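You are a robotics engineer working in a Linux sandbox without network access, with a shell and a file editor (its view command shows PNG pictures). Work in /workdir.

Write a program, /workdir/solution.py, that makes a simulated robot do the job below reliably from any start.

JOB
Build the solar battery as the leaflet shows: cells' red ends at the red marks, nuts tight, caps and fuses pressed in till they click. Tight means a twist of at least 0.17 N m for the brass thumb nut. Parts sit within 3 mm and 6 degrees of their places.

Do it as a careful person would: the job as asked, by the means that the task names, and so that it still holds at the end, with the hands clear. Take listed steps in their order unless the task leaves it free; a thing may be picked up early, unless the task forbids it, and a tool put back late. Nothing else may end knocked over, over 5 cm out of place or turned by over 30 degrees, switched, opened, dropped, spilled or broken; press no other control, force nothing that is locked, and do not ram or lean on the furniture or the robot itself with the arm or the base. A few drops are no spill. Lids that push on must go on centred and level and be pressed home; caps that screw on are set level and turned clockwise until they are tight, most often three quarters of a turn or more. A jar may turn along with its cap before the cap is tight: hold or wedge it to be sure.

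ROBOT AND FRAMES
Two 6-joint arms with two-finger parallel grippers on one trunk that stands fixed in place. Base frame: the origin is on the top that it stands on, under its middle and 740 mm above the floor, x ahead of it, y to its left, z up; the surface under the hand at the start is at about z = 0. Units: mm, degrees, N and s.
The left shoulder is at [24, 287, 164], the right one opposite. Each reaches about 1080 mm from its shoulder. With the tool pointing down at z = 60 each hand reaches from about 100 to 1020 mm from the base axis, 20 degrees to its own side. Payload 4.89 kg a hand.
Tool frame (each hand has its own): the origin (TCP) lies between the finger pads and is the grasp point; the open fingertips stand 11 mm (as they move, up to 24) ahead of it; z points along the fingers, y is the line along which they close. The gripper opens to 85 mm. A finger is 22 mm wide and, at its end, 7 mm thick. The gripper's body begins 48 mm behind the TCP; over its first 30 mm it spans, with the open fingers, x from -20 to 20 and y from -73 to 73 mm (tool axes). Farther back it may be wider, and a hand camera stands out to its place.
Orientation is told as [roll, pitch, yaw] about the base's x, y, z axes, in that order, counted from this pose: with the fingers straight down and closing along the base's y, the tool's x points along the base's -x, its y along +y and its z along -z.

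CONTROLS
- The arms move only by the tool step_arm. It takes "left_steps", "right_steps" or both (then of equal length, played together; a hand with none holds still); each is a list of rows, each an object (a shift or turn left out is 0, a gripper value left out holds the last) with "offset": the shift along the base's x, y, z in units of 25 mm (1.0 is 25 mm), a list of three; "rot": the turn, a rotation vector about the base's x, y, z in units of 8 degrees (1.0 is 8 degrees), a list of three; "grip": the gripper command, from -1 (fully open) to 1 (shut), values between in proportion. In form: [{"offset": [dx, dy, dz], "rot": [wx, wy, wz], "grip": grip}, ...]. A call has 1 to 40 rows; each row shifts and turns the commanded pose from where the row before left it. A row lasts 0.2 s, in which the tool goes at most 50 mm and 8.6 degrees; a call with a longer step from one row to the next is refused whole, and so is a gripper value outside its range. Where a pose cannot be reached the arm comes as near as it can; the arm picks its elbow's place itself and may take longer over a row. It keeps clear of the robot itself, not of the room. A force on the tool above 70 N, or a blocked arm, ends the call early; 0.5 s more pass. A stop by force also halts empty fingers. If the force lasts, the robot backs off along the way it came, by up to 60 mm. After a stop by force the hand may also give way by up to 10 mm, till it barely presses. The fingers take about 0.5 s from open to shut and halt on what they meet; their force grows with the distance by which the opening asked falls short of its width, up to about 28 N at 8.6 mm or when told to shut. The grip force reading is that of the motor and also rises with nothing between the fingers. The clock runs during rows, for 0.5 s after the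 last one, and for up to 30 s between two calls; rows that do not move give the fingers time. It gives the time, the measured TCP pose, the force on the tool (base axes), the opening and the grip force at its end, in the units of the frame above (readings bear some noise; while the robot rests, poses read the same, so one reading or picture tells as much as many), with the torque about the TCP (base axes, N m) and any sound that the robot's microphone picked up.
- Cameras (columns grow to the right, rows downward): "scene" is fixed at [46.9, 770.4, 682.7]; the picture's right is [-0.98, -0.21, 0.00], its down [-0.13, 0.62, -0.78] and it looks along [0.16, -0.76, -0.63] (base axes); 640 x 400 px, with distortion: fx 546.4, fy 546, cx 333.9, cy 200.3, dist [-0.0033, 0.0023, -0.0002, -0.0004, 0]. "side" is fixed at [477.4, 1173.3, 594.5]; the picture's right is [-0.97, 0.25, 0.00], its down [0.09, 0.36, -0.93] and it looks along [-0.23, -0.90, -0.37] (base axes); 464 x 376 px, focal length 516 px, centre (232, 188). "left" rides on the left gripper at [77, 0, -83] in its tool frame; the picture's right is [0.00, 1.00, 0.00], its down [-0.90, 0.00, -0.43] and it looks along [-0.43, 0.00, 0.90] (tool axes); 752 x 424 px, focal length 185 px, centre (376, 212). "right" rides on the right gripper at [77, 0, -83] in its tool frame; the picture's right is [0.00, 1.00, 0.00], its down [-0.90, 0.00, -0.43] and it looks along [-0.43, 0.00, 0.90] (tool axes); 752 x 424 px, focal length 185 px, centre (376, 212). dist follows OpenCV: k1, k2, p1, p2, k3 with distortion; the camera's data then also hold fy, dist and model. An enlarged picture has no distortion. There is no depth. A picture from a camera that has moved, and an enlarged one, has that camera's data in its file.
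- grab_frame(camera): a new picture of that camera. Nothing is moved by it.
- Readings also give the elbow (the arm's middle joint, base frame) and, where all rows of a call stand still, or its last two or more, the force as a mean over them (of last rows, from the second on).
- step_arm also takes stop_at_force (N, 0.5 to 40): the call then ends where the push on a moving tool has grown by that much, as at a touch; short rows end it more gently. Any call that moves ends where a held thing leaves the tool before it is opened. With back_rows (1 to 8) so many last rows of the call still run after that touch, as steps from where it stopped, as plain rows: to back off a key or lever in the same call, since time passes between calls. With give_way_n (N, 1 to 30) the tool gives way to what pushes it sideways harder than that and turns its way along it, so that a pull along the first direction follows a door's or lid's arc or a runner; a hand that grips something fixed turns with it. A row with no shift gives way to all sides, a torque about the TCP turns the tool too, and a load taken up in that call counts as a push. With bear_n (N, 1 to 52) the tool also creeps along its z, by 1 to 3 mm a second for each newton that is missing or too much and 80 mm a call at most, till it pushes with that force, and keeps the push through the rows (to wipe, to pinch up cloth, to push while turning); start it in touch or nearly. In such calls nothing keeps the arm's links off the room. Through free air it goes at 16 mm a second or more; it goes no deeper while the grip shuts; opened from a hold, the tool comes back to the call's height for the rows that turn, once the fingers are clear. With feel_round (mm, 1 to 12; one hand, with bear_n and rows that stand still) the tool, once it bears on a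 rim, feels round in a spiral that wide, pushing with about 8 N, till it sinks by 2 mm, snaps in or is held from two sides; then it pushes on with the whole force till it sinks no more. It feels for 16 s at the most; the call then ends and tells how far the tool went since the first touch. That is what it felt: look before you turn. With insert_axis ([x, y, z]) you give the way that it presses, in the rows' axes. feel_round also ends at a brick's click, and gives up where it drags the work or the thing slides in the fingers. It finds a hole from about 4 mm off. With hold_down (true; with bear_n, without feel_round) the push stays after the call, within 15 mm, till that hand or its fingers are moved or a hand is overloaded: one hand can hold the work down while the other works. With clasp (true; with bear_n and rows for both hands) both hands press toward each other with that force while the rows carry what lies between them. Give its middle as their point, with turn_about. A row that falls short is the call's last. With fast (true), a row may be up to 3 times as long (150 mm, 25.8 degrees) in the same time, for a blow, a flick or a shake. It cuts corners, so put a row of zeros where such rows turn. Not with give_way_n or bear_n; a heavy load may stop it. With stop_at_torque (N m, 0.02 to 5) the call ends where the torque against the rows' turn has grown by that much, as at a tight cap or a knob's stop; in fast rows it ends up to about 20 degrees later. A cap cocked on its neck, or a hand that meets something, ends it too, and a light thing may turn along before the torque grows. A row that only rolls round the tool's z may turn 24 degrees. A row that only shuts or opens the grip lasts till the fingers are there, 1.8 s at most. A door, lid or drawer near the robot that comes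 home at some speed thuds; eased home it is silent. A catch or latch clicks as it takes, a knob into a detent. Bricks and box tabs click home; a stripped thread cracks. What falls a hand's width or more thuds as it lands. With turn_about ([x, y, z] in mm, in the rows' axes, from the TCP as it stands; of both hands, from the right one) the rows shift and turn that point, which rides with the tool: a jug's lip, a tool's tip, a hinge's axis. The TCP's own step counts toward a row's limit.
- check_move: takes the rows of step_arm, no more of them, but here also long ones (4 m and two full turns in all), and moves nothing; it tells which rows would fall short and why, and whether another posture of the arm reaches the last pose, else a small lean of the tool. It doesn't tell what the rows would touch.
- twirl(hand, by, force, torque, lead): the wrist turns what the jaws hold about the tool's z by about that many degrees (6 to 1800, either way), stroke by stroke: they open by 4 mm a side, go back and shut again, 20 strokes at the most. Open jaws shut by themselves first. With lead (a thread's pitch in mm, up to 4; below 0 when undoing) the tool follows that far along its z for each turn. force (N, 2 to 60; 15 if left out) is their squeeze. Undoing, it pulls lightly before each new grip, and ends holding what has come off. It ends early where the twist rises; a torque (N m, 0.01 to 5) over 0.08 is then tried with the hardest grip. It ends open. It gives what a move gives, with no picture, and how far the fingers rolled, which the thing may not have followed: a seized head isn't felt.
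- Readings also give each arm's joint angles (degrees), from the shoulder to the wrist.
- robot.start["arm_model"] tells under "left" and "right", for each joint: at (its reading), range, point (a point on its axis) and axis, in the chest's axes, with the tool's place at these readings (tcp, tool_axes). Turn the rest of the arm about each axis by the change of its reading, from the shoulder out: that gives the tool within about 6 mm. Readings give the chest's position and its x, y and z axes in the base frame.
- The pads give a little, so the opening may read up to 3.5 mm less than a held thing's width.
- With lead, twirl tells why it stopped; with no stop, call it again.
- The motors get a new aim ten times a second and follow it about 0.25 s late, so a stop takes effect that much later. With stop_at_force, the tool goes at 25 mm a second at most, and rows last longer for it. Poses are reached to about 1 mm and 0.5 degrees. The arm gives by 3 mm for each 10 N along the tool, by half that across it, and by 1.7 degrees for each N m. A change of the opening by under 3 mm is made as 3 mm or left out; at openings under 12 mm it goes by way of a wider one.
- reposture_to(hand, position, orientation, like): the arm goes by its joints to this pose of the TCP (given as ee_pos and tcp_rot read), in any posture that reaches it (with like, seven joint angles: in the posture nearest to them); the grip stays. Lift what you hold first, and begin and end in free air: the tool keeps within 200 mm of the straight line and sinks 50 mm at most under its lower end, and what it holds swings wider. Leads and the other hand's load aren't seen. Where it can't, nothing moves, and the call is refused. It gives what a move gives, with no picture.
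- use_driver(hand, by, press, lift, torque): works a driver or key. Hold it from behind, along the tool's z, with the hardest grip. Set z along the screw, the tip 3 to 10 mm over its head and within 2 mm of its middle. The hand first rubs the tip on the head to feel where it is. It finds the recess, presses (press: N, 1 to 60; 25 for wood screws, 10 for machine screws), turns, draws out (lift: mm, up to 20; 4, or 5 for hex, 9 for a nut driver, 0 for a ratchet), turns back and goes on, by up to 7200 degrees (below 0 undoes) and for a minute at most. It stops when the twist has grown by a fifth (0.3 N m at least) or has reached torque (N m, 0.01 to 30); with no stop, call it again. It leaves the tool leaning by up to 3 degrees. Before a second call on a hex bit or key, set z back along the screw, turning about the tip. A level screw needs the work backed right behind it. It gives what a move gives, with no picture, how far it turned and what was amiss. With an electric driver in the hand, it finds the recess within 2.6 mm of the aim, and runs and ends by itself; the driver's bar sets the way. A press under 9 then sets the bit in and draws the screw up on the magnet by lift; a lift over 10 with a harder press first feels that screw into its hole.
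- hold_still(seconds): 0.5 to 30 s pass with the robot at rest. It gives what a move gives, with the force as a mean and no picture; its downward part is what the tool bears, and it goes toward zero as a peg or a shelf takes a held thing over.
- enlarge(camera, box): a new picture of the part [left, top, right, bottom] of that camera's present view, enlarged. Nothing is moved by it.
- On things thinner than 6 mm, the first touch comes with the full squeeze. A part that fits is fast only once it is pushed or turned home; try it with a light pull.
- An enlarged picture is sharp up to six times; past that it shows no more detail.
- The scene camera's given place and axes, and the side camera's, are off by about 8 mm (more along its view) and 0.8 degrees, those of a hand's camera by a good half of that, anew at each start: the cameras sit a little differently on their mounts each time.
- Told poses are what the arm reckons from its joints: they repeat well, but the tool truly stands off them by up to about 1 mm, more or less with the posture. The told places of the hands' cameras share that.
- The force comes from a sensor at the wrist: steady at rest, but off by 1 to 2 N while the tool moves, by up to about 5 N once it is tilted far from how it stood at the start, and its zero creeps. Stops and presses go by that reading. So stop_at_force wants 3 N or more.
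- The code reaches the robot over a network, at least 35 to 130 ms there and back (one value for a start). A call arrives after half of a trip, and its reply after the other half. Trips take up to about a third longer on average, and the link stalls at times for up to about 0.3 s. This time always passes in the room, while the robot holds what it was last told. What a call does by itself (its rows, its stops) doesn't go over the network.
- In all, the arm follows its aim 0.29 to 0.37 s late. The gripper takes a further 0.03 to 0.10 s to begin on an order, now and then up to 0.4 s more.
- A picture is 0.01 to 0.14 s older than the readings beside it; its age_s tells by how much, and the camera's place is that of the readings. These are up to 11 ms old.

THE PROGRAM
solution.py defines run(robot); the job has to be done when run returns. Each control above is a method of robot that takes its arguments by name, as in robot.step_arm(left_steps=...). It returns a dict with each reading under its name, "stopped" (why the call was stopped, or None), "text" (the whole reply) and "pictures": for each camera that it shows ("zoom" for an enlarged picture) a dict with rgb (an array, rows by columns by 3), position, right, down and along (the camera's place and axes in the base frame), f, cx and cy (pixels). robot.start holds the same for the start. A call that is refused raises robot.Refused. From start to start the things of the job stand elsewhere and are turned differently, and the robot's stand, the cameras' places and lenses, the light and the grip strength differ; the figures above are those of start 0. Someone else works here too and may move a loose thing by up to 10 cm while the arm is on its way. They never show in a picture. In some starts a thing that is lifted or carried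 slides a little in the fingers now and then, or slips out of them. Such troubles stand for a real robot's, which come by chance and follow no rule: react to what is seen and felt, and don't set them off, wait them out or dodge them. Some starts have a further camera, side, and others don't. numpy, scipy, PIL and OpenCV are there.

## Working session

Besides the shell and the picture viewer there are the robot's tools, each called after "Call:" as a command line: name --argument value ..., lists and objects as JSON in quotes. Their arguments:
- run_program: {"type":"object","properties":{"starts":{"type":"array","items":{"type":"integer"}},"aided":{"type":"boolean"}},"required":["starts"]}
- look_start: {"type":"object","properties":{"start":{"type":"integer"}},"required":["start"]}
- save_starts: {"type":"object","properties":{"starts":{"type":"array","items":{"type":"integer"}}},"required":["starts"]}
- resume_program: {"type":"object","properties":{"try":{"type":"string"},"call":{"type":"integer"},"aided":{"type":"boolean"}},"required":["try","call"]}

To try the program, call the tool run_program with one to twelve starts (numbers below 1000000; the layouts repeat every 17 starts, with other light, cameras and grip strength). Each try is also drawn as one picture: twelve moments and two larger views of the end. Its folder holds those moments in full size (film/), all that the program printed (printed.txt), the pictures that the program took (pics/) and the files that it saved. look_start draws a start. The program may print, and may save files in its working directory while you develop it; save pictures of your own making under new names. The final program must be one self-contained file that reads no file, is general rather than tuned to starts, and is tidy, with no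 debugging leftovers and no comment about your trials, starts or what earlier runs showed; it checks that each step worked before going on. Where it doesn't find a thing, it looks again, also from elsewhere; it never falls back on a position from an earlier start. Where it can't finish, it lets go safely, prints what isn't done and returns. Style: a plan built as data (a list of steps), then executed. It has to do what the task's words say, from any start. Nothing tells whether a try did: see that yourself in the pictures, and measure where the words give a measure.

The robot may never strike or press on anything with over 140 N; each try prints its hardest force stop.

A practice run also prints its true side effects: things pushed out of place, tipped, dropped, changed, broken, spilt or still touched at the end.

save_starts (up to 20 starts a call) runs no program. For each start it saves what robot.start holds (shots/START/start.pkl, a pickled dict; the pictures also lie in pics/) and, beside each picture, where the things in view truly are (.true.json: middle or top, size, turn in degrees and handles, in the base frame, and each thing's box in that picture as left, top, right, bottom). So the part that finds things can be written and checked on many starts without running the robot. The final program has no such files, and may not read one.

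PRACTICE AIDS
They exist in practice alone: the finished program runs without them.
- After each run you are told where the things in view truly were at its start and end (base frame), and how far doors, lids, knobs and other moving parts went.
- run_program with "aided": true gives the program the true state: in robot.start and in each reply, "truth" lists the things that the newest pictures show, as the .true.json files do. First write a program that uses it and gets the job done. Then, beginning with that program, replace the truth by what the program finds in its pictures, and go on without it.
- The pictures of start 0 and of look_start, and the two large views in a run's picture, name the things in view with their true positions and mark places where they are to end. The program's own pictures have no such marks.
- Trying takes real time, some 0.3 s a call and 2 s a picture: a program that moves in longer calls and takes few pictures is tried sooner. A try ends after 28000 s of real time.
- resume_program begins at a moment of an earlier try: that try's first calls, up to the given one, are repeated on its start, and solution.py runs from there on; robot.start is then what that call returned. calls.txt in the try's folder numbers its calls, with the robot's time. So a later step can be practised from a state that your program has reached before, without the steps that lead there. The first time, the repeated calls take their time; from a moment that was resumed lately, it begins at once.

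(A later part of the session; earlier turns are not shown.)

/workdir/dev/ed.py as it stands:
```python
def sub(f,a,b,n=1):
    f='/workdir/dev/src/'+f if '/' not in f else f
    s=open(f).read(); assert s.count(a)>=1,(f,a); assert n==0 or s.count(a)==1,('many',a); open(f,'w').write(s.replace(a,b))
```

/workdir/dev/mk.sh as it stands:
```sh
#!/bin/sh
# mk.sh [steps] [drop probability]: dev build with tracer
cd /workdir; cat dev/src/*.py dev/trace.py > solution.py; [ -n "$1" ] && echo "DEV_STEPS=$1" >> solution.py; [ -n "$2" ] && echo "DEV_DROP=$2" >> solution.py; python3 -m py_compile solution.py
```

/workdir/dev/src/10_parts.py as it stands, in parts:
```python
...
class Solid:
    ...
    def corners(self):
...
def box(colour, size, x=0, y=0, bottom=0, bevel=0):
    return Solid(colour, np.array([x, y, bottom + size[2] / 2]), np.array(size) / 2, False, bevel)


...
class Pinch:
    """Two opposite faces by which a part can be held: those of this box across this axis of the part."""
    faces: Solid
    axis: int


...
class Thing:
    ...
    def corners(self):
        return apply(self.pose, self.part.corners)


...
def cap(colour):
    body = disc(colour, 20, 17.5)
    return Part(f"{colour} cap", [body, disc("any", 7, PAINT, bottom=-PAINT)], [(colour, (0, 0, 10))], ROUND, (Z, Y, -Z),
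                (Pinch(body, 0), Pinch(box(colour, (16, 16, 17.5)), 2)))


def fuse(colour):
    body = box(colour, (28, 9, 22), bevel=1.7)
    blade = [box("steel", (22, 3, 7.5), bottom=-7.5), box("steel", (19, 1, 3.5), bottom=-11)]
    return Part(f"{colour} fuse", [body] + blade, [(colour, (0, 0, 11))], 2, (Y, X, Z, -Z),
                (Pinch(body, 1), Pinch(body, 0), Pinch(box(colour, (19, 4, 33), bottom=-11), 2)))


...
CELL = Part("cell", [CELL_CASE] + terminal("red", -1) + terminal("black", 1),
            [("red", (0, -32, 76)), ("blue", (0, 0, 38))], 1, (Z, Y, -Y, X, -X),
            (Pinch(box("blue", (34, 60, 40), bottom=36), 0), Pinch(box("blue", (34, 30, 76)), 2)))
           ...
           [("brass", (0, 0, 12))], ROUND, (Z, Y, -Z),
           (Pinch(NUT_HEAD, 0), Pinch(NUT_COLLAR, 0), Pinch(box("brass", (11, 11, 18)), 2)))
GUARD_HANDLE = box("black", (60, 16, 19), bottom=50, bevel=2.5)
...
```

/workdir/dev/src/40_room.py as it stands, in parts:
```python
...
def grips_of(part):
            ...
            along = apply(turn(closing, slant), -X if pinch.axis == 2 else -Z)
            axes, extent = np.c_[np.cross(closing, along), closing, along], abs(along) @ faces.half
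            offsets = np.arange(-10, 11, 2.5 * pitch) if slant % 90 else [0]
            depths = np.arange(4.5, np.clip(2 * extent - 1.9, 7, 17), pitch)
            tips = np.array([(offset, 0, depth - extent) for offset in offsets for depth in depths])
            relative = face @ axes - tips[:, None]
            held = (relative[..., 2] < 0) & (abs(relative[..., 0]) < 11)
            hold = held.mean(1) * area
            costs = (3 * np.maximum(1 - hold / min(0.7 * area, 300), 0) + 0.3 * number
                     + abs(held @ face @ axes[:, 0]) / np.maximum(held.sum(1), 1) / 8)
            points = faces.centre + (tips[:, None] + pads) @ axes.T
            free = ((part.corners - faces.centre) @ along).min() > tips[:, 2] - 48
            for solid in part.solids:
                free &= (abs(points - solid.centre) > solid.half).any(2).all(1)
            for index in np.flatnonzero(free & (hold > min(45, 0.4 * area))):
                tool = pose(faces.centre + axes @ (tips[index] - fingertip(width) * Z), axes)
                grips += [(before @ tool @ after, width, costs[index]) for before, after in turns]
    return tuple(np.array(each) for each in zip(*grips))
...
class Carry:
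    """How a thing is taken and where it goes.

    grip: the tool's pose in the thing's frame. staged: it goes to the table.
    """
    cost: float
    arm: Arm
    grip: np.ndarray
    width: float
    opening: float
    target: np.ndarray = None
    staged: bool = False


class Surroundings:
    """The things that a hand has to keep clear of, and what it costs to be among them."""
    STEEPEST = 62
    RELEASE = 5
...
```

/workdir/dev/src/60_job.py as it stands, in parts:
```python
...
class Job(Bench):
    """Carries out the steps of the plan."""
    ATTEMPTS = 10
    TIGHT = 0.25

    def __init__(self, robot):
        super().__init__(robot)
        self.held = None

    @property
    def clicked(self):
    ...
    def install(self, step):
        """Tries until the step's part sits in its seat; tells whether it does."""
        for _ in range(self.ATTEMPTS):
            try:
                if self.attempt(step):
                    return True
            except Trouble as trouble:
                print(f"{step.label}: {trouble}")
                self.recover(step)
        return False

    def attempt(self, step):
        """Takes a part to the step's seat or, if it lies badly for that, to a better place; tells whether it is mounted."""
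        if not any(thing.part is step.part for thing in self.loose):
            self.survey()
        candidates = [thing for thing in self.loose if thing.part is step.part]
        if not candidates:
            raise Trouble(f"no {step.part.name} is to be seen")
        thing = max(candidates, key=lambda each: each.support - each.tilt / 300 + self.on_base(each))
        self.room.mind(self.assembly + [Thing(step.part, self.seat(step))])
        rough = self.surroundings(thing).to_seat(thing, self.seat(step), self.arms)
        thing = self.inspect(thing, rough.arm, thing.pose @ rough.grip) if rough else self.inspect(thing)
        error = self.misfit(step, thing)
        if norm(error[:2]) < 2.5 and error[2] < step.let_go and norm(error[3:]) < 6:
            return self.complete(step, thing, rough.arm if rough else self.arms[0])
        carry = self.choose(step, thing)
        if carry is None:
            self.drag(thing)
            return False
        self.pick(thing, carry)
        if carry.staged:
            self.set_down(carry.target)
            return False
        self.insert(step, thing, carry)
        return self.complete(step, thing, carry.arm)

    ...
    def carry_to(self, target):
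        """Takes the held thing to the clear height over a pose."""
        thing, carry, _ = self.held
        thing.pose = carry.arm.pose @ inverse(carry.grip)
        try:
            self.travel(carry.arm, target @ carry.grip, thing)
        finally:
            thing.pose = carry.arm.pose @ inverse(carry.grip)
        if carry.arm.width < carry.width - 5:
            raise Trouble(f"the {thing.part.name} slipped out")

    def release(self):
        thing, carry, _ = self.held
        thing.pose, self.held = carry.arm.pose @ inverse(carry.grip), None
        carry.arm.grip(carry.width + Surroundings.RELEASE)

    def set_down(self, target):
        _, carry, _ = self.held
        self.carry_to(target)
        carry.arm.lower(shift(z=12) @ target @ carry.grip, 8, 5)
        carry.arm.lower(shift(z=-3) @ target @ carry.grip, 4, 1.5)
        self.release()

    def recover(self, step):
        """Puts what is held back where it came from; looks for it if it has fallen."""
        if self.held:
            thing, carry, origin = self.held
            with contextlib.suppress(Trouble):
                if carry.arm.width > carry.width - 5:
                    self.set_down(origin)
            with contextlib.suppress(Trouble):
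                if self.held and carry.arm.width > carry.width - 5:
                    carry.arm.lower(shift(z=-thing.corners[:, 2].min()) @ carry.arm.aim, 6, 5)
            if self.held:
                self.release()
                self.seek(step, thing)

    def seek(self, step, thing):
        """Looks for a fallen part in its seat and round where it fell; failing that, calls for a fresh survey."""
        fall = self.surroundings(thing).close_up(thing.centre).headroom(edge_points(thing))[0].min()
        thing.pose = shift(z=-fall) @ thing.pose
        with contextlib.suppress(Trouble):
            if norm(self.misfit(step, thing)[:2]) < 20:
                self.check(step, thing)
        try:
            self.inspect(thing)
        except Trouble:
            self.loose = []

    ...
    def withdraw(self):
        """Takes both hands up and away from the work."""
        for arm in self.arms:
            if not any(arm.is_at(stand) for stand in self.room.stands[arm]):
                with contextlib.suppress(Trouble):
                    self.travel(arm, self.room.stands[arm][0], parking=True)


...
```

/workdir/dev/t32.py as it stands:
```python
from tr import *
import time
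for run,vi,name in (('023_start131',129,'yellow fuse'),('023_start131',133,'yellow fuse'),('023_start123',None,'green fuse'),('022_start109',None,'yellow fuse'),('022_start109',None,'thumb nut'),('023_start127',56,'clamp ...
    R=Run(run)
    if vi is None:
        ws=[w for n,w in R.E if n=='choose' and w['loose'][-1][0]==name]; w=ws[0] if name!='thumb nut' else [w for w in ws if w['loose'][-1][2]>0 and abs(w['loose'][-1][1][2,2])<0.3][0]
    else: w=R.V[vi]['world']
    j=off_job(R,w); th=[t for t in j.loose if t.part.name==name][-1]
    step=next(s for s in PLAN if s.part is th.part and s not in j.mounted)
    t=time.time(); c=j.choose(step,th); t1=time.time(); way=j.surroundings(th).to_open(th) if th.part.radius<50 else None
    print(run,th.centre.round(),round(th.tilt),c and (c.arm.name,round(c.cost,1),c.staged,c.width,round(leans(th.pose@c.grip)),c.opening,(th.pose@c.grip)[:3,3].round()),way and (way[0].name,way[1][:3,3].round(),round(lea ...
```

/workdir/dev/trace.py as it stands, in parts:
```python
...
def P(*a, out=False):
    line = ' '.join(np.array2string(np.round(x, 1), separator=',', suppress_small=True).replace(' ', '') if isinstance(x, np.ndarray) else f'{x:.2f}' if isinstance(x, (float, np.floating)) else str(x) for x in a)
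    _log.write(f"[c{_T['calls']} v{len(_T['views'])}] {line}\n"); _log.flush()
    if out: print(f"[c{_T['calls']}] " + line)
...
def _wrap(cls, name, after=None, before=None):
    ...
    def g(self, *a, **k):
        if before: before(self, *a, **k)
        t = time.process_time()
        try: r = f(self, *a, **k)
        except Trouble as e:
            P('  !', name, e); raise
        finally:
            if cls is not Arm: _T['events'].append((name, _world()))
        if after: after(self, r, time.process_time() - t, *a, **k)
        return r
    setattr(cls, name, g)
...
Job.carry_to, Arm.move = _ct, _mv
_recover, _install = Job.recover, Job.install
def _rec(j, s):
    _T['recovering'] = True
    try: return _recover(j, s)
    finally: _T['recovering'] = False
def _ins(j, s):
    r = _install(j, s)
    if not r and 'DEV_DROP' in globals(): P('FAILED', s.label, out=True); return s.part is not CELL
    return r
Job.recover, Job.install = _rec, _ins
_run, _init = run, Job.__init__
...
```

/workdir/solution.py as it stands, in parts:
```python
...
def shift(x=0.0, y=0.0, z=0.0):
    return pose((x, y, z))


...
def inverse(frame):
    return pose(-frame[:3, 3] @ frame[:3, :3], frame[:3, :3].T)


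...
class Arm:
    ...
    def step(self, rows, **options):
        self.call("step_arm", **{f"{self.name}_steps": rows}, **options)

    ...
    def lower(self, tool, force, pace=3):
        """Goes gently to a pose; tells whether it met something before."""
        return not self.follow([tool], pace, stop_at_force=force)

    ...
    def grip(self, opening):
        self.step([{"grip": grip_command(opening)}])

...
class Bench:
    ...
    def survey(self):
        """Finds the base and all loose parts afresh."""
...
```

```bash
cd /workdir/dev; python3 - <<'E'
from ed import sub
J='60_job.py'; R='40_room.py'; Pp='10_parts.py'
sub(Pp,'''    """Two opposite faces by which a part can be held: those of this box across this axis of the part."""
    faces: Solid
    axis: int
''','''    """Two opposite faces by which a part can be held: those of this box across this axis. risk: a cost for a poor hold."""
    faces: Solid
    axis: int
    risk: float = 0.0
''')
sub(Pp,'Pinch(box(colour, (19, 4, 33), bottom=-11), 2)','Pinch(box(colour, (19, 4, 33), bottom=-11), 2, 6)')
sub(Pp,'Pinch(box("brass", (11, 11, 18)), 2)','Pinch(box("brass", (11, 11, 18)), 2, 2)')
sub(Pp,'Pinch(box(colour, (16, 16, 17.5)), 2)','Pinch(box(colour, (16, 16, 17.5)), 2, 1)')
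sub(R,'+ 0.3 * number\n','+ 0.3 * number + pinch.risk\n')
sub(J,'ATTEMPTS = 10','ATTEMPTS = 14')
sub(J,'''            except Trouble as trouble:
                print(f"{step.label}: {trouble}")
                self.recover(step)
''','''            except Exception as trouble:
                print(f"{step.label}: {trouble}")
''')
sub(J,'''        if not any(thing.part is step.part for thing in self.loose):
            self.survey()
''','''        fallen = self.put_back()
        if fallen:
            self.seek(step, fallen)
        if not any(thing.part is step.part for thing in self.loose):
            self.survey()
''')
s=open('src/'+J).read(); a=s.index('    def recover(self, step):'); b=s.index('    def seek(self')
s=s[:a]+'''    def put_back(self):
        """Empties the hand, if it can by putting what it holds back where it came from; else gives the thing that it lost."""
        if not self.held:
            return None
        thing, carry, origin = self.held
        with contextlib.suppress(Trouble):
            if carry.holds:
                return self.set_down(origin)
        with contextlib.suppress(Trouble):
            if carry.holds:
                carry.arm.lower(shift(z=-thing.corners[:, 2].min()) @ carry.arm.aim, 6, 5)
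        self.release()
        return thing

'''+s[b:]; open('src/'+J,'w').write(s)
sub(J,'''        if carry.arm.width < carry.width - 5:
''','''        if not carry.holds:
''')
sub(R,'''    staged: bool = False
''','''    staged: bool = False

    @property
    def holds(self):
        return self.arm.width > self.width - 5
''')
sub(J,'''        thing.pose, self.held = carry.arm.pose @ inverse(carry.grip), None
        carry.arm.grip(carry.width + Surroundings.RELEASE)
''','''        thing.pose = carry.arm.pose @ inverse(carry.grip)
        carry.arm.grip(carry.width + Surroundings.RELEASE)
        self.held = None
''')
sub(J,'''        """Takes both hands up and away from the work."""
''','''        """Empties the hands and takes them up and away from the work."""
        with contextlib.suppress(Trouble):
            self.put_back()
''')
T='/workdir/dev/trace.py'
sub(T,"_recover, _install = Job.recover, Job.install","_recover, _install = Job.put_back, Job.install")
sub(T,"def _rec(j, s):","def _rec(j):"); sub(T,"return _recover(j, s)","return _recover(j)"); sub(T,"Job.recover, Job.install = _rec","Job.put_back, Job.install = _rec")
sub(T,"""            P('  !', name, e); raise
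""","""            P('  !', name, e); raise
        except Exception:
            if name == 'attempt': P('EXC', traceback.format_exc()[-1200:], out=True)
            raise
""")
sub(T,"""out=True); return s.part is not CELL""","""out=True); j.put_back(); return s.part is not CELL""")
E
python3 t32.py | cut -c1-150; ./mk.sh '[0,1,2,3,4,5,6,7,8,14,15,16,17,18]' 0.6; tail -3 ../solution.py
```

```text
023_start131 [ 502. -205.    4.] 78 None ('right', array([ 500., -210.,   37.]), 0, array([  0., 145.,   0.])) 0.4 1.5
023_start131 [ 523. -199.    5.] 90 None ('right', array([ 522., -205.,   34.]), 0, array([-19.,  -5.,   0.])) 0.3 1.6
023_start123 [ 448. -205.    5.] 90 None ('right', array([ 443., -202.,   34.]), 0, array([50.,  0.,  0.])) 0.4 1.4
022_start109 [495. 147.   4.] 90 ('left', np.float64(10.8), True, np.float64(33.0), 15, np.float64(49.0), array([496., 147.,  27.])) ('right', array([
022_start109 [190. 415.  11.] 85 ('left', np.float64(11.7), True, np.float64(18.0), 43, np.float64(26.0), array([197., 407.,  34.])) ('left', array([1
023_start127 [ 403. -320.   11.] 2 ('right', np.float64(3.8), False, np.float64(18.0), 2, np.float64(26.0), array([ 452., -315.,   32.])) None 0.6 0.0
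        P('real', round(time.time() - _T['t0']), 'cpu', round(time.process_time()), 'MB', resource.getrusage(resource.RUSAGE_SELF).ru_maxrss // 1024, 'robot', max(a.reply['clock'] for a in _T['job'].arms), out=True)
DEV_STEPS=[0,1,2,3,4,5,6,7,8,14,15,16,17,18]
DEV_DROP=0.6
```

Call:
run_program --starts '[0,2,3,4,6,7,8,9,10,11,13,16]'

```text
start 0: the program ran to its end; ended at 591 s after 308 calls; force stops 0; side effects: none; picture: runs/025_start0/film.png
truly, at the start (base frame, mm): battery base middle [342.0, -47.0, 51.0], turned -96.0 degrees; blue battery cell middle [435.0, 349.0, 52.0], turned 86.0 degrees; blue battery cell middle [450.0, 245.0, 52.0], turned -90.0 degrees; blue battery cell middle [450.0, 165.0, 52.0], turned -90.0 degrees; red busbar middle [325.0, 215.0, 11.0], turned 0.0 degrees; orange busbar middle [325.0, 335.0, 11.0], turned 0.0 degrees; orange busbar middle [337.0, 154.0, 11.0], turned 6.0 degrees; black busbar middle [325.0, 275.0, 11.0], turned 0.0 degrees; white clamp bar middle [365.0, -315.0, 11.0], turned 0.0 degrees; clear terminal guard middle [365.0, -425.0, 41.0], turned 0.0 degrees; brass thumb nut middle [260.0, 326.0, 15.0], turned -39.0 degrees; brass thumb nut middle [70.0, 267.0, 9.0], turned 64.0 degrees; brass thumb nut middle [111.0, 156.0, 9.0], turned -176.0 degrees; brass thumb nut middle [122.0, 37.0, 9.0], turned 62.0 degrees; brass thumb nut middle [152.0, -227.0, 9.0], turned -120.0 degrees; brass thumb nut middle [292.0, -260.0, 15.0], turned 90.0 degrees
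truly, at the end (base frame, mm): battery base middle [342.0, -48.0, 51.0], turned -96.0 degrees; blue battery cell middle [354.0, 148.0, 32.0], turned -160.0 degrees; blue battery cell middle [511.0, 109.0, 27.0], turned -88.0 degrees; blue battery cell middle [348.0, 4.0, 55.0], turned -97.0 degrees; red busbar middle [325.0, 217.0, 11.0], turned 4.0 degrees; orange busbar middle [325.0, 335.0, 11.0], turned 0.0 degrees; orange busbar middle [333.0, 152.0, 11.0], turned 9.0 degrees; black busbar middle [325.0, 275.0, 11.0], turned 0.0 degrees; white clamp bar middle [365.0, -315.0, 11.0], turned 0.0 degrees; clear terminal guard middle [365.0, -425.0, 41.0], turned 0.0 degrees; brass thumb nut middle [260.0, 326.0, 15.0], turned -39.0 degrees; brass thumb nut middle [70.0, 267.0, 9.0], turned 64.0 degrees; brass thumb nut middle [111.0, 156.0, 9.0], turned -176.0 degrees; brass thumb nut middle [122.0, 37.0, 9.0], turned 62.0 degrees; brass thumb nut middle [152.0, -227.0, 9.0], turned -120.0 degrees; red post cap middle [344.0, -260.0, 16.0], turned 90.0 degrees
first cell: what was held has slipped out
first cell: what was held has slipped out
middle cell: the cell is not where it was
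middle cell: the cell can't be reached
middle cell: the cell can't be reached
middle cell: the cell can't be reached
middle cell: the cell can't be reached
middle cell: the cell can't be reached
middle cell: the cell can't be reached
middle cell: the cell can't be reached
middle cell: the cell can't be reached
middle cell: the cell can't be reached
middle cell: the cell can't be reached
middle cell: the cell can't be reached
middle cell: the cell can't be reached
middle cell: the cell can't be reached
[c306] FAILED middle cell
Not done: middle cell, last cell, clamp bar, red busbar, first orange busbar, second orange busbar, black busbar, nut 1, red cap, black cap, green fuse, yellow fuse, guard
[c308] real 1000 cpu 166 MB 157 robot 590.50

start 2: the program ran to its end; ended at 2517 s after 1271 calls; force stops 0; side effects: none; picture: runs/025_start2/film.png
truly, at the start (base frame, mm): battery base middle [338.0, -74.0, 51.0], turned 0.0 degrees; blue battery cell middle [450.0, 325.0, 52.0], turned -90.0 degrees; blue battery cell middle [464.0, 247.0, 52.0], turned 83.0 degrees; blue battery cell middle [450.0, 165.0, 52.0], turned -90.0 degrees; red busbar middle [325.0, 215.0, 11.0], turned 0.0 degrees; orange busbar middle [325.0, 335.0, 11.0], turned 0.0 degrees; orange busbar middle [325.0, 155.0, 11.0], turned 0.0 degrees; black busbar middle [325.0, 275.0, 11.0], turned 0.0 degrees; white clamp bar middle [365.0, -315.0, 11.0], turned 0.0 degrees; clear terminal guard middle [365.0, -425.0, 41.0], turned 0.0 degrees; brass thumb nut middle [225.0, 367.0, 15.0], turned -46.0 degrees; brass thumb nut middle [202.0, 290.0, 10.0], turned -113.0 degrees; brass thumb nut middle [132.0, 246.0, 9.0], turned 130.0 degrees; brass thumb nut middle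 [153.0, 154.0, 9.0], turned -124.0 degrees; brass thumb nut middle [240.0, -260.0, 15.0], turned 90.0 degrees; brass thumb nut middle [278.0, -281.0, 15.0], turned 180.0 degrees
truly, at the end (base frame, mm): battery base middle [338.0, -75.0, 51.0], turned 0.0 degrees; blue battery cell middle [285.0, -74.0, 55.0], turned 0.0 degrees; blue battery cell middle [390.0, -75.0, 55.0], turned 0.0 degrees; blue battery cell middle [338.0, -75.0, 55.0], turned 179.0 degrees; red busbar middle [260.0, -108.0, 93.0], turned -179.0 degrees; orange busbar middle [312.0, -42.0, 93.0], turned 0.0 degrees; orange busbar middle [364.0, -109.0, 93.0], turned 180.0 degrees; black busbar middle [416.0, -41.0, 93.0], turned 0.0 degrees; white clamp bar middle [342.0, -85.0, 94.0], turned -1.0 degrees; clear terminal guard middle [337.0, -75.0, 107.0], turned 0.0 degrees; brass thumb nut middle [285.0, -107.0, 100.0], turned -74.0 degrees; brass thumb nut middle [202.0, 290.0, 10.0], turned -113.0 degrees; brass thumb nut middle [132.0, 246.0, 9.0], turned 130.0 degrees; brass thumb nut middle [153.0, 154.0, 9.0], turned -124.0 degrees; brass thumb nut middle [240.0, -260.0, 15.0], turned 90.0 degrees; brass thumb nut middle [278.0, -281.0, 15.0], turned 180.0 degrees
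middle cell: what was held has slipped out
middle cell: what was held has slipped out
last cell: what was held has slipped out
clamp bar: what was held has slipped out
clamp bar: what was held has slipped out
clamp bar: the clamp bar is not where it was
clamp bar: the clamp bar is not where it was
clamp bar: the clamp bar can't be reached
clamp bar: the clamp bar can't be reached
clamp bar: the clamp bar can't be reached
clamp bar: the clamp bar can't be reached
clamp bar: the clamp bar can't be reached
clamp bar: the clamp bar can't be reached
clamp bar: the clamp bar can't be reached
clamp bar: the clamp bar can't be reached
clamp bar: the clamp bar can't be reached
[c535] FAILED clamp bar
black busbar: what was held has slipped out
black busbar: what was held has slipped out
red cap: what was held has slipped out
black cap: what was held has slipped out
black cap: the black cap doesn't go in
black cap: what was held has slipped out
yellow fuse: what was held has slipped out
yellow fuse: what was held has slipped out
The battery is built.
[c1271] real 3994 cpu 440 MB 180 robot 2516.50

start 3: the program ran to its end; ended at 4104 s after 2059 calls; force stops 0; side effects: pack cell was dropped, not set down; pack cell was dropped, not set down; pack cell was dropped, not set down; picture: runs/025_start3/film.png
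truly, at the start (base frame, mm): battery base middle [349.0, -32.0, 51.0], turned 153.0 degrees; blue battery cell middle [450.0, 325.0, 52.0], turned -90.0 degrees; blue battery cell middle [450.0, 245.0, 52.0], turned -90.0 degrees; blue battery cell middle [450.0, 165.0, 52.0], turned -90.0 degrees; red busbar middle [342.0, 198.0, 11.0], turned 16.0 degrees; orange busbar middle [325.0, 335.0, 11.0], turned 0.0 degrees; orange busbar middle [325.0, 155.0, 11.0], turned 0.0 degrees; black busbar middle [325.0, 275.0, 11.0], turned 0.0 degrees; white clamp bar middle [365.0, -315.0, 11.0], turned 0.0 degrees; clear terminal guard middle [365.0, -425.0, 41.0], turned 0.0 degrees; brass thumb nut middle [54.0, 278.0, 9.0], turned 120.0 degrees; brass thumb nut middle [110.0, 255.0, 9.0], turned -79.0 degrees; brass thumb nut middle [172.0, 131.0, 9.0], turned 13.0 degrees; brass thumb nut middle [255.0, 178.0, 15.0], turned -77.0 degrees; brass thumb nut middle [181.0, -224.0, 9.0], turned 158.0 degrees; brass thumb nut middle [275.0, -251.0, 15.0], turned 154.0 degrees
truly, at the end (base frame, mm): battery base middle [348.0, -31.0, 51.0], turned 153.0 degrees; blue battery cell middle [348.0, -30.0, 55.0], turned -27.0 degrees; blue battery cell middle [395.0, -54.0, 55.0], turned 153.0 degrees; blue battery cell middle [302.0, -7.0, 55.0], turned 153.0 degrees; red busbar middle [432.0, -37.0, 93.0], turned 154.0 degrees; orange busbar middle [356.0, -72.0, 93.0], turned -27.0 degrees; orange busbar middle [348.0, 50.0, 5.0], turned -25.0 degrees; black busbar middle [264.0, -25.0, 93.0], turned -27.0 degrees; white clamp bar middle [348.0, -31.0, 89.0], turned -27.0 degrees; clear terminal guard middle [475.0, 151.0, 41.0], turned -37.0 degrees; brass thumb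 nut middle [54.0, 278.0, 9.0], turned 120.0 degrees; brass thumb nut middle [410.0, -25.0, 100.0], turned 128.0 degrees; brass thumb nut middle [172.0, 131.0, 9.0], turned 13.0 degrees; brass thumb nut middle [258.0, 178.0, 15.0], turned -76.0 degrees; brass thumb nut middle [181.0, -224.0, 9.0], turned 158.0 degrees; brass thumb nut middle [275.0, -251.0, 15.0], turned 154.0 degrees
first cell: what was held has slipped out
first cell: what was held has slipped out
first cell: what was held has slipped out
first cell: the cell has slid in the fingers
middle cell: what was held has slipped out
last cell: what was held has slipped out
last cell: what was held has slipped out
clamp bar: what was held has slipped out
clamp bar: what was held has slipped out
red busbar: what was held has slipped out
first orange busbar: what was held has slipped out
second orange busbar: the orange busbar is not where it was
second orange busbar: what was held has slipped out
second orange busbar: the jaws didn't get hold of the orange busbar
second orange busbar: the jaws didn't get hold of the orange busbar
second orange busbar: the jaws didn't get hold of the orange busbar
second orange busbar: the jaws didn't get hold of the orange busbar
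second orange busbar: the jaws didn't get hold of the orange busbar
second orange busbar: the jaws didn't get hold of the orange busbar
second orange busbar: the jaws didn't get hold of the orange busbar
second orange busbar: the jaws didn't get hold of the orange busbar
second orange busbar: the jaws didn't get hold of the orange busbar
second orange busbar: the jaws didn't get hold of the orange busbar
second orange busbar: the orange busbar is not where it was
second orange busbar: the jaws didn't get hold of the orange busbar
[c1058] FAILED second orange busbar
green fuse: what was held has slipped out
green fuse: what was held has slipped out
yellow fuse: what was held has slipped out
yellow fuse: what was held has slipped out
yellow fuse: no yellow fuse is to be seen
yellow fuse: no yellow fuse is to be seen
guard: what was held has slipped out
guard: no guard is to be seen
guard: no guard is to be seen
guard: no guard is to be seen
guard: no guard is to be seen
guard: no guard is to be seen
guard: no guard is to be seen
guard: no guard is to be seen
guard: no guard is to be seen
guard: no guard is to be seen
guard: no guard is to be seen
guard: the base is not to be seen
guard: the base is not to be seen
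guard: the base is not to be seen
[c2057] FAILED guard
The battery is built.
[c2059] real 6305 cpu 1024 MB 180 robot 4104.20

start 4: the program ran to its end; ended at 845 s after 466 calls; force stops 0; side effects: none; picture: runs/025_start4/film.png
truly, at the start (base frame, mm): battery base middle [428.0, -39.0, 51.0], turned 87.0 degrees; blue battery cell middle [450.0, 325.0, 52.0], turned -90.0 degrees; blue battery cell middle [450.0, 245.0, 52.0], turned -90.0 degrees; blue battery cell middle [450.0, 165.0, 52.0], turned -90.0 degrees; red busbar middle [325.0, 215.0, 11.0], turned 0.0 degrees; orange busbar middle [325.0, 335.0, 11.0], turned 0.0 degrees; orange busbar middle [332.0, 166.0, 11.0], turned -31.0 degrees; black busbar middle [325.0, 275.0, 11.0], turned 0.0 degrees; white clamp bar middle [365.0, -315.0, 11.0], turned 0.0 degrees; clear terminal guard middle [365.0, -425.0, 41.0], turned 0.0 degrees; brass thumb nut middle [92.0, 315.0, 9.0], turned 130.0 degrees; brass thumb nut middle [147.0, 286.0, 9.0], turned 164.0 degrees; brass thumb nut middle [89.0, 171.0, 9.0], turned -37.0 degrees; brass thumb nut middle [202.0, 125.0, 10.0], turned -69.0 degrees; brass thumb nut middle [240.0, -260.0, 15.0], turned 90.0 degrees; brass thumb nut middle [292.0, -260.0, 15.0], turned 90.0 degrees
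truly, at the end (base frame, mm): battery base middle [428.0, -39.0, 51.0], turned 87.0 degrees; blue battery cell middle [450.0, 327.0, 52.0], turned -90.0 degrees; blue battery cell middle [428.0, -1.0, 53.0], turned 85.0 degrees; blue battery cell middle [459.0, -104.0, 80.0], turned 87.0 degrees; red busbar middle [325.0, 215.0, 11.0], turned 0.0 degrees; orange busbar middle [325.0, 335.0, 11.0], turned 0.0 degrees; orange busbar middle [332.0, 166.0, 11.0], turned -31.0 degrees; black busbar middle [325.0, 275.0, 11.0], turned 0.0 degrees; white clamp bar middle [365.0, -315.0, 11.0], turned 0.0 degrees; clear terminal guard middle [365.0, -425.0, 41.0], turned 0.0 degrees; brass thumb nut middle [92.0, 315.0, 9.0], turned 130.0 degrees; brass thumb nut middle [147.0, 286.0, 9.0], turned 164.0 degrees; brass thumb nut middle [89.0, 171.0, 9.0], turned -37.0 degrees; brass thumb nut middle [202.0, 125.0, 10.0], turned -68.0 degrees; brass thumb nut middle [240.0, -260.0, 15.0], turned 90.0 degrees; brass thumb nut middle [292.0, -260.0, 15.0], turned 90.0 degrees
first cell: what was held has slipped out
first cell: what was held has slipped out
first cell: the left hand met something on its way down
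first cell: the left hand met something on its way down
first cell: the left hand met something on its way down
first cell: the left hand met something on its way down
first cell: the left hand met something on its way down
first cell: the left hand met something on its way down
first cell: the left hand met something on its way down
first cell: the left hand met something on its way down
first cell: the left hand met something on its way down
first cell: the left hand met something on its way down
first cell: the left hand met something on its way down
first cell: the left hand met something on its way down
[c457] FAILED first cell
Not done: first cell, middle cell, last cell, clamp bar, red busbar, first orange busbar, second orange busbar, black busbar, nut 1, red cap, black cap, green fuse, yellow fuse, guard
[c466] real 1374 cpu 127 MB 158 robot 845.00

start 6: the program ran to its end; ended at 4427 s after 2224 calls; force stops 0; side effects: none; picture: runs/025_start6/film.png
truly, at the start (base frame, mm): battery base middle [306.0, -71.0, 51.0], turned -152.0 degrees; blue battery cell middle [470.0, 327.0, 51.0], turned -40.0 degrees; blue battery cell middle [450.0, 245.0, 52.0], turned -90.0 degrees; blue battery cell middle [450.0, 165.0, 52.0], turned -90.0 degrees; red busbar middle [447.0, 89.0, 5.0], turned -171.0 degrees; orange busbar middle [325.0, 335.0, 11.0], turned 0.0 degrees; orange busbar middle [279.0, 162.0, 11.0], turned 37.0 degrees; black busbar middle [325.0, 275.0, 11.0], turned 0.0 degrees; white clamp bar middle [365.0, -315.0, 11.0], turned 0.0 degrees; clear terminal guard middle [365.0, -425.0, 41.0], turned 0.0 degrees; brass thumb nut middle [232.0, 389.0, 10.0], turned -108.0 degrees; brass thumb nut middle [256.0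, 298.0, 15.0], turned 37.0 degrees; brass thumb nut middle [246.0, 227.0, 15.0], turned 7.0 degrees; brass thumb nut middle [175.0, 210.0, 9.0], turned 132.0 degrees; brass thumb nut middle [173.0, -231.0, 9.0], turned 174.0 degrees; brass thumb nut middle [305.0, -255.0, 15.0], turned -99.0 degrees
truly, at the end (base frame, mm): 
ed out
middle cell: what was held has slipped out
middle cell: the right hand can't get there
last cell: what was held has slipped out
last cell: the right hand can't get there
last cell: what was held has slipped out
clamp bar: what was held has slipped out
red busbar: what was held has slipped out
red busbar: what was held has slipped out
red busbar: the jaws didn't get hold of the red busbar
red busbar: the jaws didn't get hold of the red busbar
red busbar: the jaws didn't get hold of the red busbar
red busbar: the red busbar is not where it was
red busbar: no red busbar is to be seen
red busbar: no red busbar is to be seen
red busbar: no red busbar is to be seen
red busbar: no red busbar is to be seen
red busbar: no red busbar is to be seen
red busbar: no red busbar is to be seen
red busbar: no red busbar is to be seen
red busbar: the jaws didn't get hold of the red busbar
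[c1072] FAILED red busbar
second orange busbar: what was held has slipped out
second orange busbar: what was held has slipped out
red cap: what was held has slipped out
black cap: the black cap can't be reached
black cap: the black cap can't be reached
black cap: the black cap can't be reached
black cap: the black cap is not where it was
green fuse: what was held has slipped out
green fuse: what was held has slipped out
yellow fuse: what was held has slipped out
yellow fuse: the yellow fuse can't be reached
yellow fuse: the yellow fuse can't be reached
yellow fuse: the yellow fuse can't be reached
yellow fuse: the yellow fuse can't be reached
yellow fuse: the yellow fuse can't be reached
yellow fuse: the yellow fuse can't be reached
yellow fuse: the yellow fuse can't be reached
yellow fuse: the yellow fuse can't be reached
yellow fuse: the yellow fuse can't be reached
yellow fuse: the yellow fuse can't be reached
yellow fuse: the yellow fuse can't be reached
yellow fuse: the yellow fuse can't be reached
yellow fuse: the yellow fuse can't be reached
[c1673] FAILED yellow fuse
guard: what was held has slipped out
guard: no guard is to be seen
guard: no guard is to be seen
guard: no guard is to be seen
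guard: no guard is to be seen
guard: no guard is to be seen
guard: no guard is to be seen
guard: no guard is to be seen
guard: no guard is to be seen
guard: no guard is to be seen
guard: no guard is to be seen
guard: no guard is to be seen
guard: no guard is to be seen
guard: no guard is to be seen
[c2222] FAILED guard
The battery is built.
[c2224] real 6904 cpu 1475 MB 197 robot 4426.60

start 7: the program ran to its end; ended at 861 s after 445 calls; force stops 0; side effects: none; picture: runs/025_start7/film.png
truly, at the start (base frame, mm): battery base middle [394.0, 256.0, 51.0], turned -91.0 degrees; blue battery cell middle [432.0, 616.0, 52.0], turned -86.0 degrees; blue battery cell middle [450.0, 545.0, 52.0], turned -90.0 degrees; blue battery cell middle [450.0, 465.0, 52.0], turned -90.0 degrees; red busbar middle [325.0, 515.0, 11.0], turned 0.0 degrees; orange busbar middle [325.0, 635.0, 11.0], turned 0.0 degrees; orange busbar middle [276.0, 335.0, 5.0], turned -143.0 degrees; black busbar middle [325.0, 575.0, 11.0], turned 0.0 degrees; white clamp bar middle [365.0, -15.0, 11.0], turned 0.0 degrees; clear terminal guard middle [365.0, -125.0, 41.0], turned 0.0 degrees; brass thumb nut middle [67.0, 605.0, 9.0], turned -108.0 degrees; brass thumb nut middle [159.0, 621.0, 9.0], turned 60.0 degrees; brass thumb nut middle [261.0, 530.0, 15.0], turned -64.0 degrees; brass thumb nut middle [190.0, 415.0, 11.0], turned 122.0 degrees; brass thumb nut middle [240.0, 40.0, 15.0], turned 90.0 degrees; brass thumb nut middle [292.0, 40.0, 15.0], turned 90.0 degrees
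truly, at the end (base frame, mm): battery base middle [394.0, 256.0, 51.0], turned -91.0 degrees; blue battery cell middle [120.0, 121.0, 46.0], turned -152.0 degrees; blue battery cell middle [396.0, 307.0, 55.0], turned -91.0 degrees; blue battery cell middle [394.0, 216.0, 53.0], turned -91.0 degrees; red busbar middle [325.0, 513.0, 11.0], turned 0.0 degrees; orange busbar middle [326.0, 634.0, 11.0], turned -1.0 degrees; orange busbar middle [276.0, 335.0, 5.0], turned -143.0 degrees; black busbar middle [327.0, 571.0, 11.0], turned 2.0 degrees; white clamp bar middle [365.0, -15.0, 11.0], turned 0.0 degrees; clear terminal guard middle [365.0, -125.0, 41.0], turned 0.0 degrees; brass thumb nut middle [67.0, 605.0, 9.0], turned -108.0 degrees; brass thumb nut middle [159.0, 621.0, 9.0], turned 60.0 degrees; brass thumb nut middle [273.0, 516.0, 17.0], turned -133.0 degrees; brass thumb nut middle [190.0, 415.0, 11.0], turned 122.0 degrees; brass thumb nut middle [240.0, 40.0, 15.0], turned 90.0 degrees; brass thumb nut middle [292.0, 40.0, 15.0], turned 90.0 degrees
middle cell: what was held has slipped out
middle cell: the cell is not where it was
middle cell: what was held has slipped out
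middle cell: the cell is not where it was
middle cell: the right hand met something on its way down
middle cell: the right hand met something on its way down
middle cell: the right hand met something on its way down
middle cell: the right hand met something on its way down
middle cell: the right hand met something on its way down
middle cell: the right hand met something on its way down
[c436] FAILED middle cell
Not done: middle cell, last cell, clamp bar, red busbar, first orange busbar, second orange busbar, black busbar, nut 1, red cap, black cap, green fuse, yellow fuse, guard
[c445] real 1379 cpu 167 MB 152 robot 861.10

start 8: the program ran to its end; ended at 3318 s after 1715 calls; force stops 0; side effects: none; picture: runs/025_start8/film.png
truly, at the start (base frame, mm): battery base middle [343.0, -84.0, 51.0], turned 171.0 degrees; blue battery cell middle [426.0, 407.0, 46.0], turned 98.0 degrees; blue battery cell middle [450.0, 245.0, 52.0], turned -90.0 degrees; blue battery cell middle [423.0, 143.0, 52.0], turned 95.0 degrees; red busbar middle [314.0, 216.0, 11.0], turned -125.0 degrees; orange busbar middle [325.0, 335.0, 11.0], turned 0.0 degrees; orange busbar middle [325.0, 155.0, 11.0], turned 0.0 degrees; black busbar middle [325.0, 275.0, 11.0], turned 0.0 degrees; white clamp bar middle [403.0, -320.0, 11.0], turned -174.0 degrees; clear terminal guard middle [365.0, -425.0, 41.0], turned 0.0 degrees; brass thumb nut middle [113.0, 301.0, 9.0], turned 80.0 degrees; brass thumb nut middle [240.0, 275.0, 15.0], turned 90.0 degrees; brass thumb nut middle [240.0, 215.0, 15.0], turned 90.0 degrees; brass thumb nut middle [194.0, 130.0, 9.0], turned 144.0 degrees; brass thumb nut middle [240.0, -260.0, 15.0], turned 90.0 degrees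; brass thumb nut middle [292.0, -260.0, 15.0], turned 90.0 degrees
truly, at the end (base frame, mm): battery base middle [343.0, -84.0, 51.0], turned 171.0 degrees; blue battery cell middle [343.0, -84.0, 55.0], turned -9.0 degrees; blue battery cell middle [394.0, -92.0, 55.0], turned 171.0 degrees; blue battery cell middle [291.0, -77.0, 55.0], turned 172.0 degrees; red busbar middle [120.0, 60.0, 10.0], turned 0.0 degrees; orange busbar middle [364.0, -121.0, 93.0], turned -10.0 degrees; orange busbar middle [322.0, -48.0, 93.0], turned -8.0 degrees; black busbar middle [262.0, -105.0, 93.0], turned -9.0 degrees; white clamp bar middle [343.0, -84.0, 89.0], turned 172.0 degrees; clear terminal guard middle [417.0, 125.0, 41.0], turned -5.0 degrees; brass thumb nut middle [400.0, -60.0, 99.0], turned 69.0 degrees; brass thumb nut middle [240.0, 275.0, 15.0], turned 90.0 degrees; brass thumb nut middle [240.0, 215.0, 15.0], turned 90.0 degrees; brass thumb nut middle [194.0, 130.0, 9.0], turned 144.0 degrees; brass thumb nut middle [240.0, -260.0, 15.0], turned 90.0 degrees; brass thumb nut middle [292.0, -260.0, 15.0], turned 90.0 degrees
middle cell: what was held has slipped out
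middle cell: what was held has slipped out
red busbar: what was held has slipped out
red busbar: what was held has slipped out
red busbar: the right hand met something on its way down
red busbar: the left hand met something on its way down
red busbar: the right hand met something on its way down
red busbar: what was held has slipped out
red busbar: the left hand met something on its way down
red busbar: the right hand met something on its way down
red busbar: the left hand met something on its way down
red busbar: the right hand met something on its way down
[c576] FAILED red busbar
second orange busbar: the orange busbar has been moved
second orange busbar: what was held has slipped out
second orange busbar: what was held has slipped out
green fuse: what was held has slipped out
green fuse: what was held has slipped out
yellow fuse: what was held has slipped out
yellow fuse: no yellow fuse is to be seen
yellow fuse: no yellow fuse is to be seen
yellow fuse: no yellow fuse is to be seen
guard: what was held has slipped out
guard: no guard is to be seen
guard: no guard is to be seen
guard: no guard is to be seen
guard: no guard is to be seen
guard: no guard is to be seen
guard: no guard is to be seen
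guard: no guard is to be seen
guard: no guard is to be seen
guard: no guard is to be seen
guard: no guard is to be seen
guard: no guard is to be seen
guard: no guard is to be seen
guard: no guard is to be seen
[c1713] FAILED guard
The battery is built.
[c1715] real 5107 cpu 891 MB 179 robot 3317.70

start 9: the program ran to its end; ended at 1192 s after 571 calls; force stops 0; side effects: none; picture: runs/025_start9/film.png
truly, at the start (base frame, mm): battery base middle [362.0, -49.0, 51.0], turned 177.0 degrees; blue battery cell middle [416.0, 325.0, 52.0], turned 4.0 degrees; blue battery cell middle [450.0, 245.0, 52.0], turned -90.0 degrees; blue battery cell middle [450.0, 165.0, 52.0], turned -90.0 degrees; red busbar middle [334.0, 130.0, 11.0], turned 1.0 degrees; orange busbar middle [325.0, 335.0, 11.0], turned 0.0 degrees; orange busbar middle [278.0, 68.0, 5.0], turned -172.0 degrees; black busbar middle [325.0, 275.0, 11.0], turned 0.0 degrees; white clamp bar middle [365.0, -315.0, 11.0], turned 0.0 degrees; clear terminal guard middle [365.0, -425.0, 41.0], turned 0.0 degrees; brass thumb nut middle [147.0, 280.0, 9.0], turned -47.0 degrees; brass thumb nut middle [202.0, 273.0, 10.0], turned -140.0 degrees; brass thumb nut middle [224.0, 209.0, 15.0], turned -147.0 degrees; brass thumb nut middle [129.0, 213.0, 9.0], turned -142.0 degrees; brass thumb nut middle [125.0, -221.0, 9.0], turned 104.0 degrees; brass thumb nut middle [242.0, -222.0, 10.0], turned -169.0 degrees
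truly, at the end (base frame, mm): battery base middle [362.0, -49.0, 51.0], turned 176.0 degrees; blue battery cell middle [413.0, -52.0, 55.0], turned 176.0 degrees; blue battery cell middle [386.0, 97.0, 25.0], turned -90.0 degrees; blue battery cell middle [119.0, 100.0, 50.0], turned -150.0 degrees; red busbar middle [331.0, 146.0, 11.0], turned 6.0 degrees; orange busbar middle [325.0, 335.0, 11.0], turned 0.0 degrees; orange busbar middle [278.0, 68.0, 5.0], turned -172.0 degrees; black busbar middle [325.0, 275.0, 11.0], turned 0.0 degrees; white clamp bar middle [365.0, -315.0, 11.0], turned 0.0 degrees; clear terminal guard middle [365.0, -425.0, 41.0], turned 0.0 degrees; brass thumb nut middle [147.0, 280.0, 9.0], turned -47.0 degrees; brass thumb nut middle [202.0, 273.0, 10.0], turned -140.0 degrees; brass thumb nut middle [224.0, 209.0, 15.0], turned -147.0 degrees; brass thumb nut middle [129.0, 213.0, 9.0], turned -142.0 degrees; brass thumb nut middle [125.0, -221.0, 9.0], turned 104.0 degrees; brass thumb nut middle [242.0, -222.0, 10.0], turned -169.0 degrees
first cell: what was held has slipped out
first cell: what was held has slipped out
middle cell: the right hand can't get there
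middle cell: the right hand can't get there
middle cell: the right hand can't get there
middle cell: the right hand can't get there
middle cell: the right hand can't get there
middle cell: the right hand was stopped on its way
middle cell: the right hand was stopped on its way
middle cell: the right hand was stopped on its way
middle cell: the right hand was stopped on its way
middle cell: the right hand was stopped on its way
middle cell: the right hand was stopped on its way
middle cell: the right hand was stopped on its way
[c565] FAILED middle cell
Not done: middle cell, last cell, clamp bar, red busbar, first orange busbar, second orange busbar, black busbar, nut 1, red cap, black cap, green fuse, yellow fuse, guard
[c571] real 1603 cpu 141 MB 157 robot 1191.50

start 10: the program ran to its end; ended at 1839 s after 930 calls; force stops 0; side effects: none; picture: runs/025_start10/film.png
truly, at the start (base frame, mm): battery base middle [367.0, -46.0, 51.0], turned -86.0 degrees; blue battery cell middle [450.0, 325.0, 52.0], turned -90.0 degrees; blue battery cell middle [450.0, 245.0, 52.0], turned -90.0 degrees; blue battery cell middle [438.0, 160.0, 52.0], turned -78.0 degrees; red busbar middle [484.0, 61.0, 5.0], turned 76.0 degrees; orange busbar middle [325.0, 335.0, 11.0], turned 0.0 degrees; orange busbar middle [325.0, 155.0, 11.0], turned 0.0 degrees; black busbar middle [325.0, 275.0, 11.0], turned 0.0 degrees; white clamp bar middle [365.0, -315.0, 11.0], turned 0.0 degrees; clear terminal guard middle [365.0, -425.0, 41.0], turned 0.0 degrees; brass thumb nut middle [202.0, 354.0, 10.0], turned 22.0 degrees; brass thumb nut middle [253.0, 294.0, 15.0], turned 63.0 degrees; brass thumb nut middle [143.0, 199.0, 9.0], turned -14.0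 degrees; brass thumb nut middle [144.0, 108.0, 9.0], turned -126.0 degrees; brass thumb nut middle [240.0, -260.0, 15.0], turned 90.0 degrees; brass thumb nut middle [292.0, -260.0, 15.0], turned 90.0 degrees
truly, at the end (base frame, mm): battery base middle [367.0, -47.0, 51.0], turned -86.0 degrees; blue battery cell middle [549.0, 177.0, 37.0], turned 179.0 degrees; blue battery cell middle [366.0, -47.0, 55.0], turned 94.0 degrees; blue battery cell middle [362.0, 5.0, 55.0], turned -86.0 degrees; red busbar middle [449.0, 50.0, 5.0], turned 59.0 degrees; orange busbar middle [324.0, 335.0, 11.0], turned 0.0 degrees; orange busbar middle [324.0, 155.0, 11.0], turned 0.0 degrees; black busbar middle [324.0, 275.0, 11.0], turned 0.0 degrees; white clamp bar middle [365.0, -315.0, 11.0], turned 0.0 degrees; clear terminal guard middle [365.0, -425.0, 41.0], turned 0.0 degrees; brass thumb nut middle [202.0, 355.0, 10.0], turned 23.0 degrees; brass thumb nut middle [252.0, 294.0, 15.0], turned 63.0 degrees; brass thumb nut middle [143.0, 199.0, 9.0], turned -14.0 degrees; brass thumb nut middle [144.0, 108.0, 9.0], turned -126.0 degrees; brass thumb nut middle [240.0, -260.0, 15.0], turned 90.0 degrees; brass thumb nut middle [292.0, -260.0, 15.0], turned 90.0 degrees
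middle cell: what was held has slipped out
middle cell: what was held has slipped out
last cell: no cell is to be seen
last cell: the cell is not where it was
last cell: the cell is not where it was
last cell: no cell is to be seen
last cell: no cell is to be seen
last cell: no cell is to be seen
last cell: no cell is to be seen
last cell: no cell is to be seen
last cell: no cell is to be seen
last cell: the cell is not where it was
last cell: no cell is to be seen
last cell: no cell is to be seen
last cell: the cell is not where it was
last cell: no cell is to be seen
[c928] FAILED last cell
Not done: last cell, clamp bar, red busbar, first orange busbar, second orange busbar, black busbar, nut 1, red cap, black cap, green fuse, yellow fuse, guard
[c930] real 3478 cpu 923 MB 157 robot 1838.60

start 11: the program ran to its end; ended at 1953 s after 1061 calls; force stops 0; side effects: none; picture: runs/025_start11/film.png
truly, at the start (base frame, mm): battery base middle [390.0, -60.0, 51.0], turned -90.0 degrees; blue battery cell middle [450.0, 325.0, 52.0], turned -90.0 degrees; blue battery cell middle [450.0, 245.0, 52.0], turned -90.0 degrees; blue battery cell middle [450.0, 165.0, 52.0], turned -90.0 degrees; red busbar middle [282.0, -4.0, 5.0], turned 78.0 degrees; orange busbar middle [325.0, 335.0, 11.0], turned 0.0 degrees; orange busbar middle [325.0, 155.0, 11.0], turned 0.0 degrees; black busbar middle [325.0, 275.0, 11.0], turned 0.0 degrees; white clamp bar middle [365.0, -315.0, 11.0], turned 0.0 degrees; clear terminal guard middle [365.0, -425.0, 41.0], turned 0.0 degrees; brass thumb nut middle [188.0, 383.0, 11.0], turned -105.0 degrees; brass thumb nut middle [245.0, 301.0, 15.0], turned 88.0 degrees; brass thumb nut middle [237.0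, 249.0, 15.0], turned 174.0 degrees; brass thumb nut middle [152.0, 90.0, 9.0], turned 42.0 degrees; brass thumb nut middle [240.0, -260.0, 15.0], turned 90.0 degrees; brass thumb nut middle [292.0, -260.0, 15.0], turned 90.0 degrees
truly, at the end (base frame, mm): battery base middle [390.0, -62.0, 51.0], turned -91.0 degrees; blue battery cell middle [432.0, -101.0, 82.0], turned -84.0 degrees; blue battery cell middle [391.0, -10.0, 55.0], turned -91.0 degrees; blue battery cell middle [390.0, -62.0, 55.0], turned 90.0 degrees; red busbar middle [282.0, -4.0, 5.0], turned 78.0 degrees; orange busbar middle [325.0, 335.0, 11.0], turned 0.0 degrees; orange busbar middle [325.0, 155.0, 11.0], turned 0.0 degrees; black busbar middle [325.0, 275.0, 11.0], turned 0.0 degrees; white clamp bar middle [365.0, -315.0, 11.0], turned 0.0 degrees; clear terminal guard middle [365.0, -425.0, 41.0], turned 0.0 degrees; brass thumb nut middle [188.0, 383.0, 11.0], turned -105.0 degrees; brass thumb nut middle [245.0, 301.0, 15.0], turned 88.0 degrees; brass thumb nut middle [237.0, 249.0, 15.0], turned 174.0 degrees; brass thumb nut middle [240.0, -260.0, 15.0], turned 90.0 degrees; brass thumb nut middle [292.0, -260.0, 15.0], turned 90.0 degrees; red post cap middle [344.0, -260.0, 16.0], turned 90.0 degrees
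first cell: the base has been moved
first cell: the base has been moved
first cell: what was held has slipped out
last cell: what was held has slipped out
last cell: no cell is to be seen
last cell: no cell is to be seen
last cell: no cell is to be seen
last cell: no cell is to be seen
last cell: no cell is to be seen
last cell: no cell is to be seen
last cell: no cell is to be seen
last cell: no cell is to be seen
last cell: no cell is to be seen
last cell: no cell is to be seen
last cell: no cell is to be seen
last cell: no cell is to be seen
last cell: no cell is to be seen
[c1059] FAILED last cell
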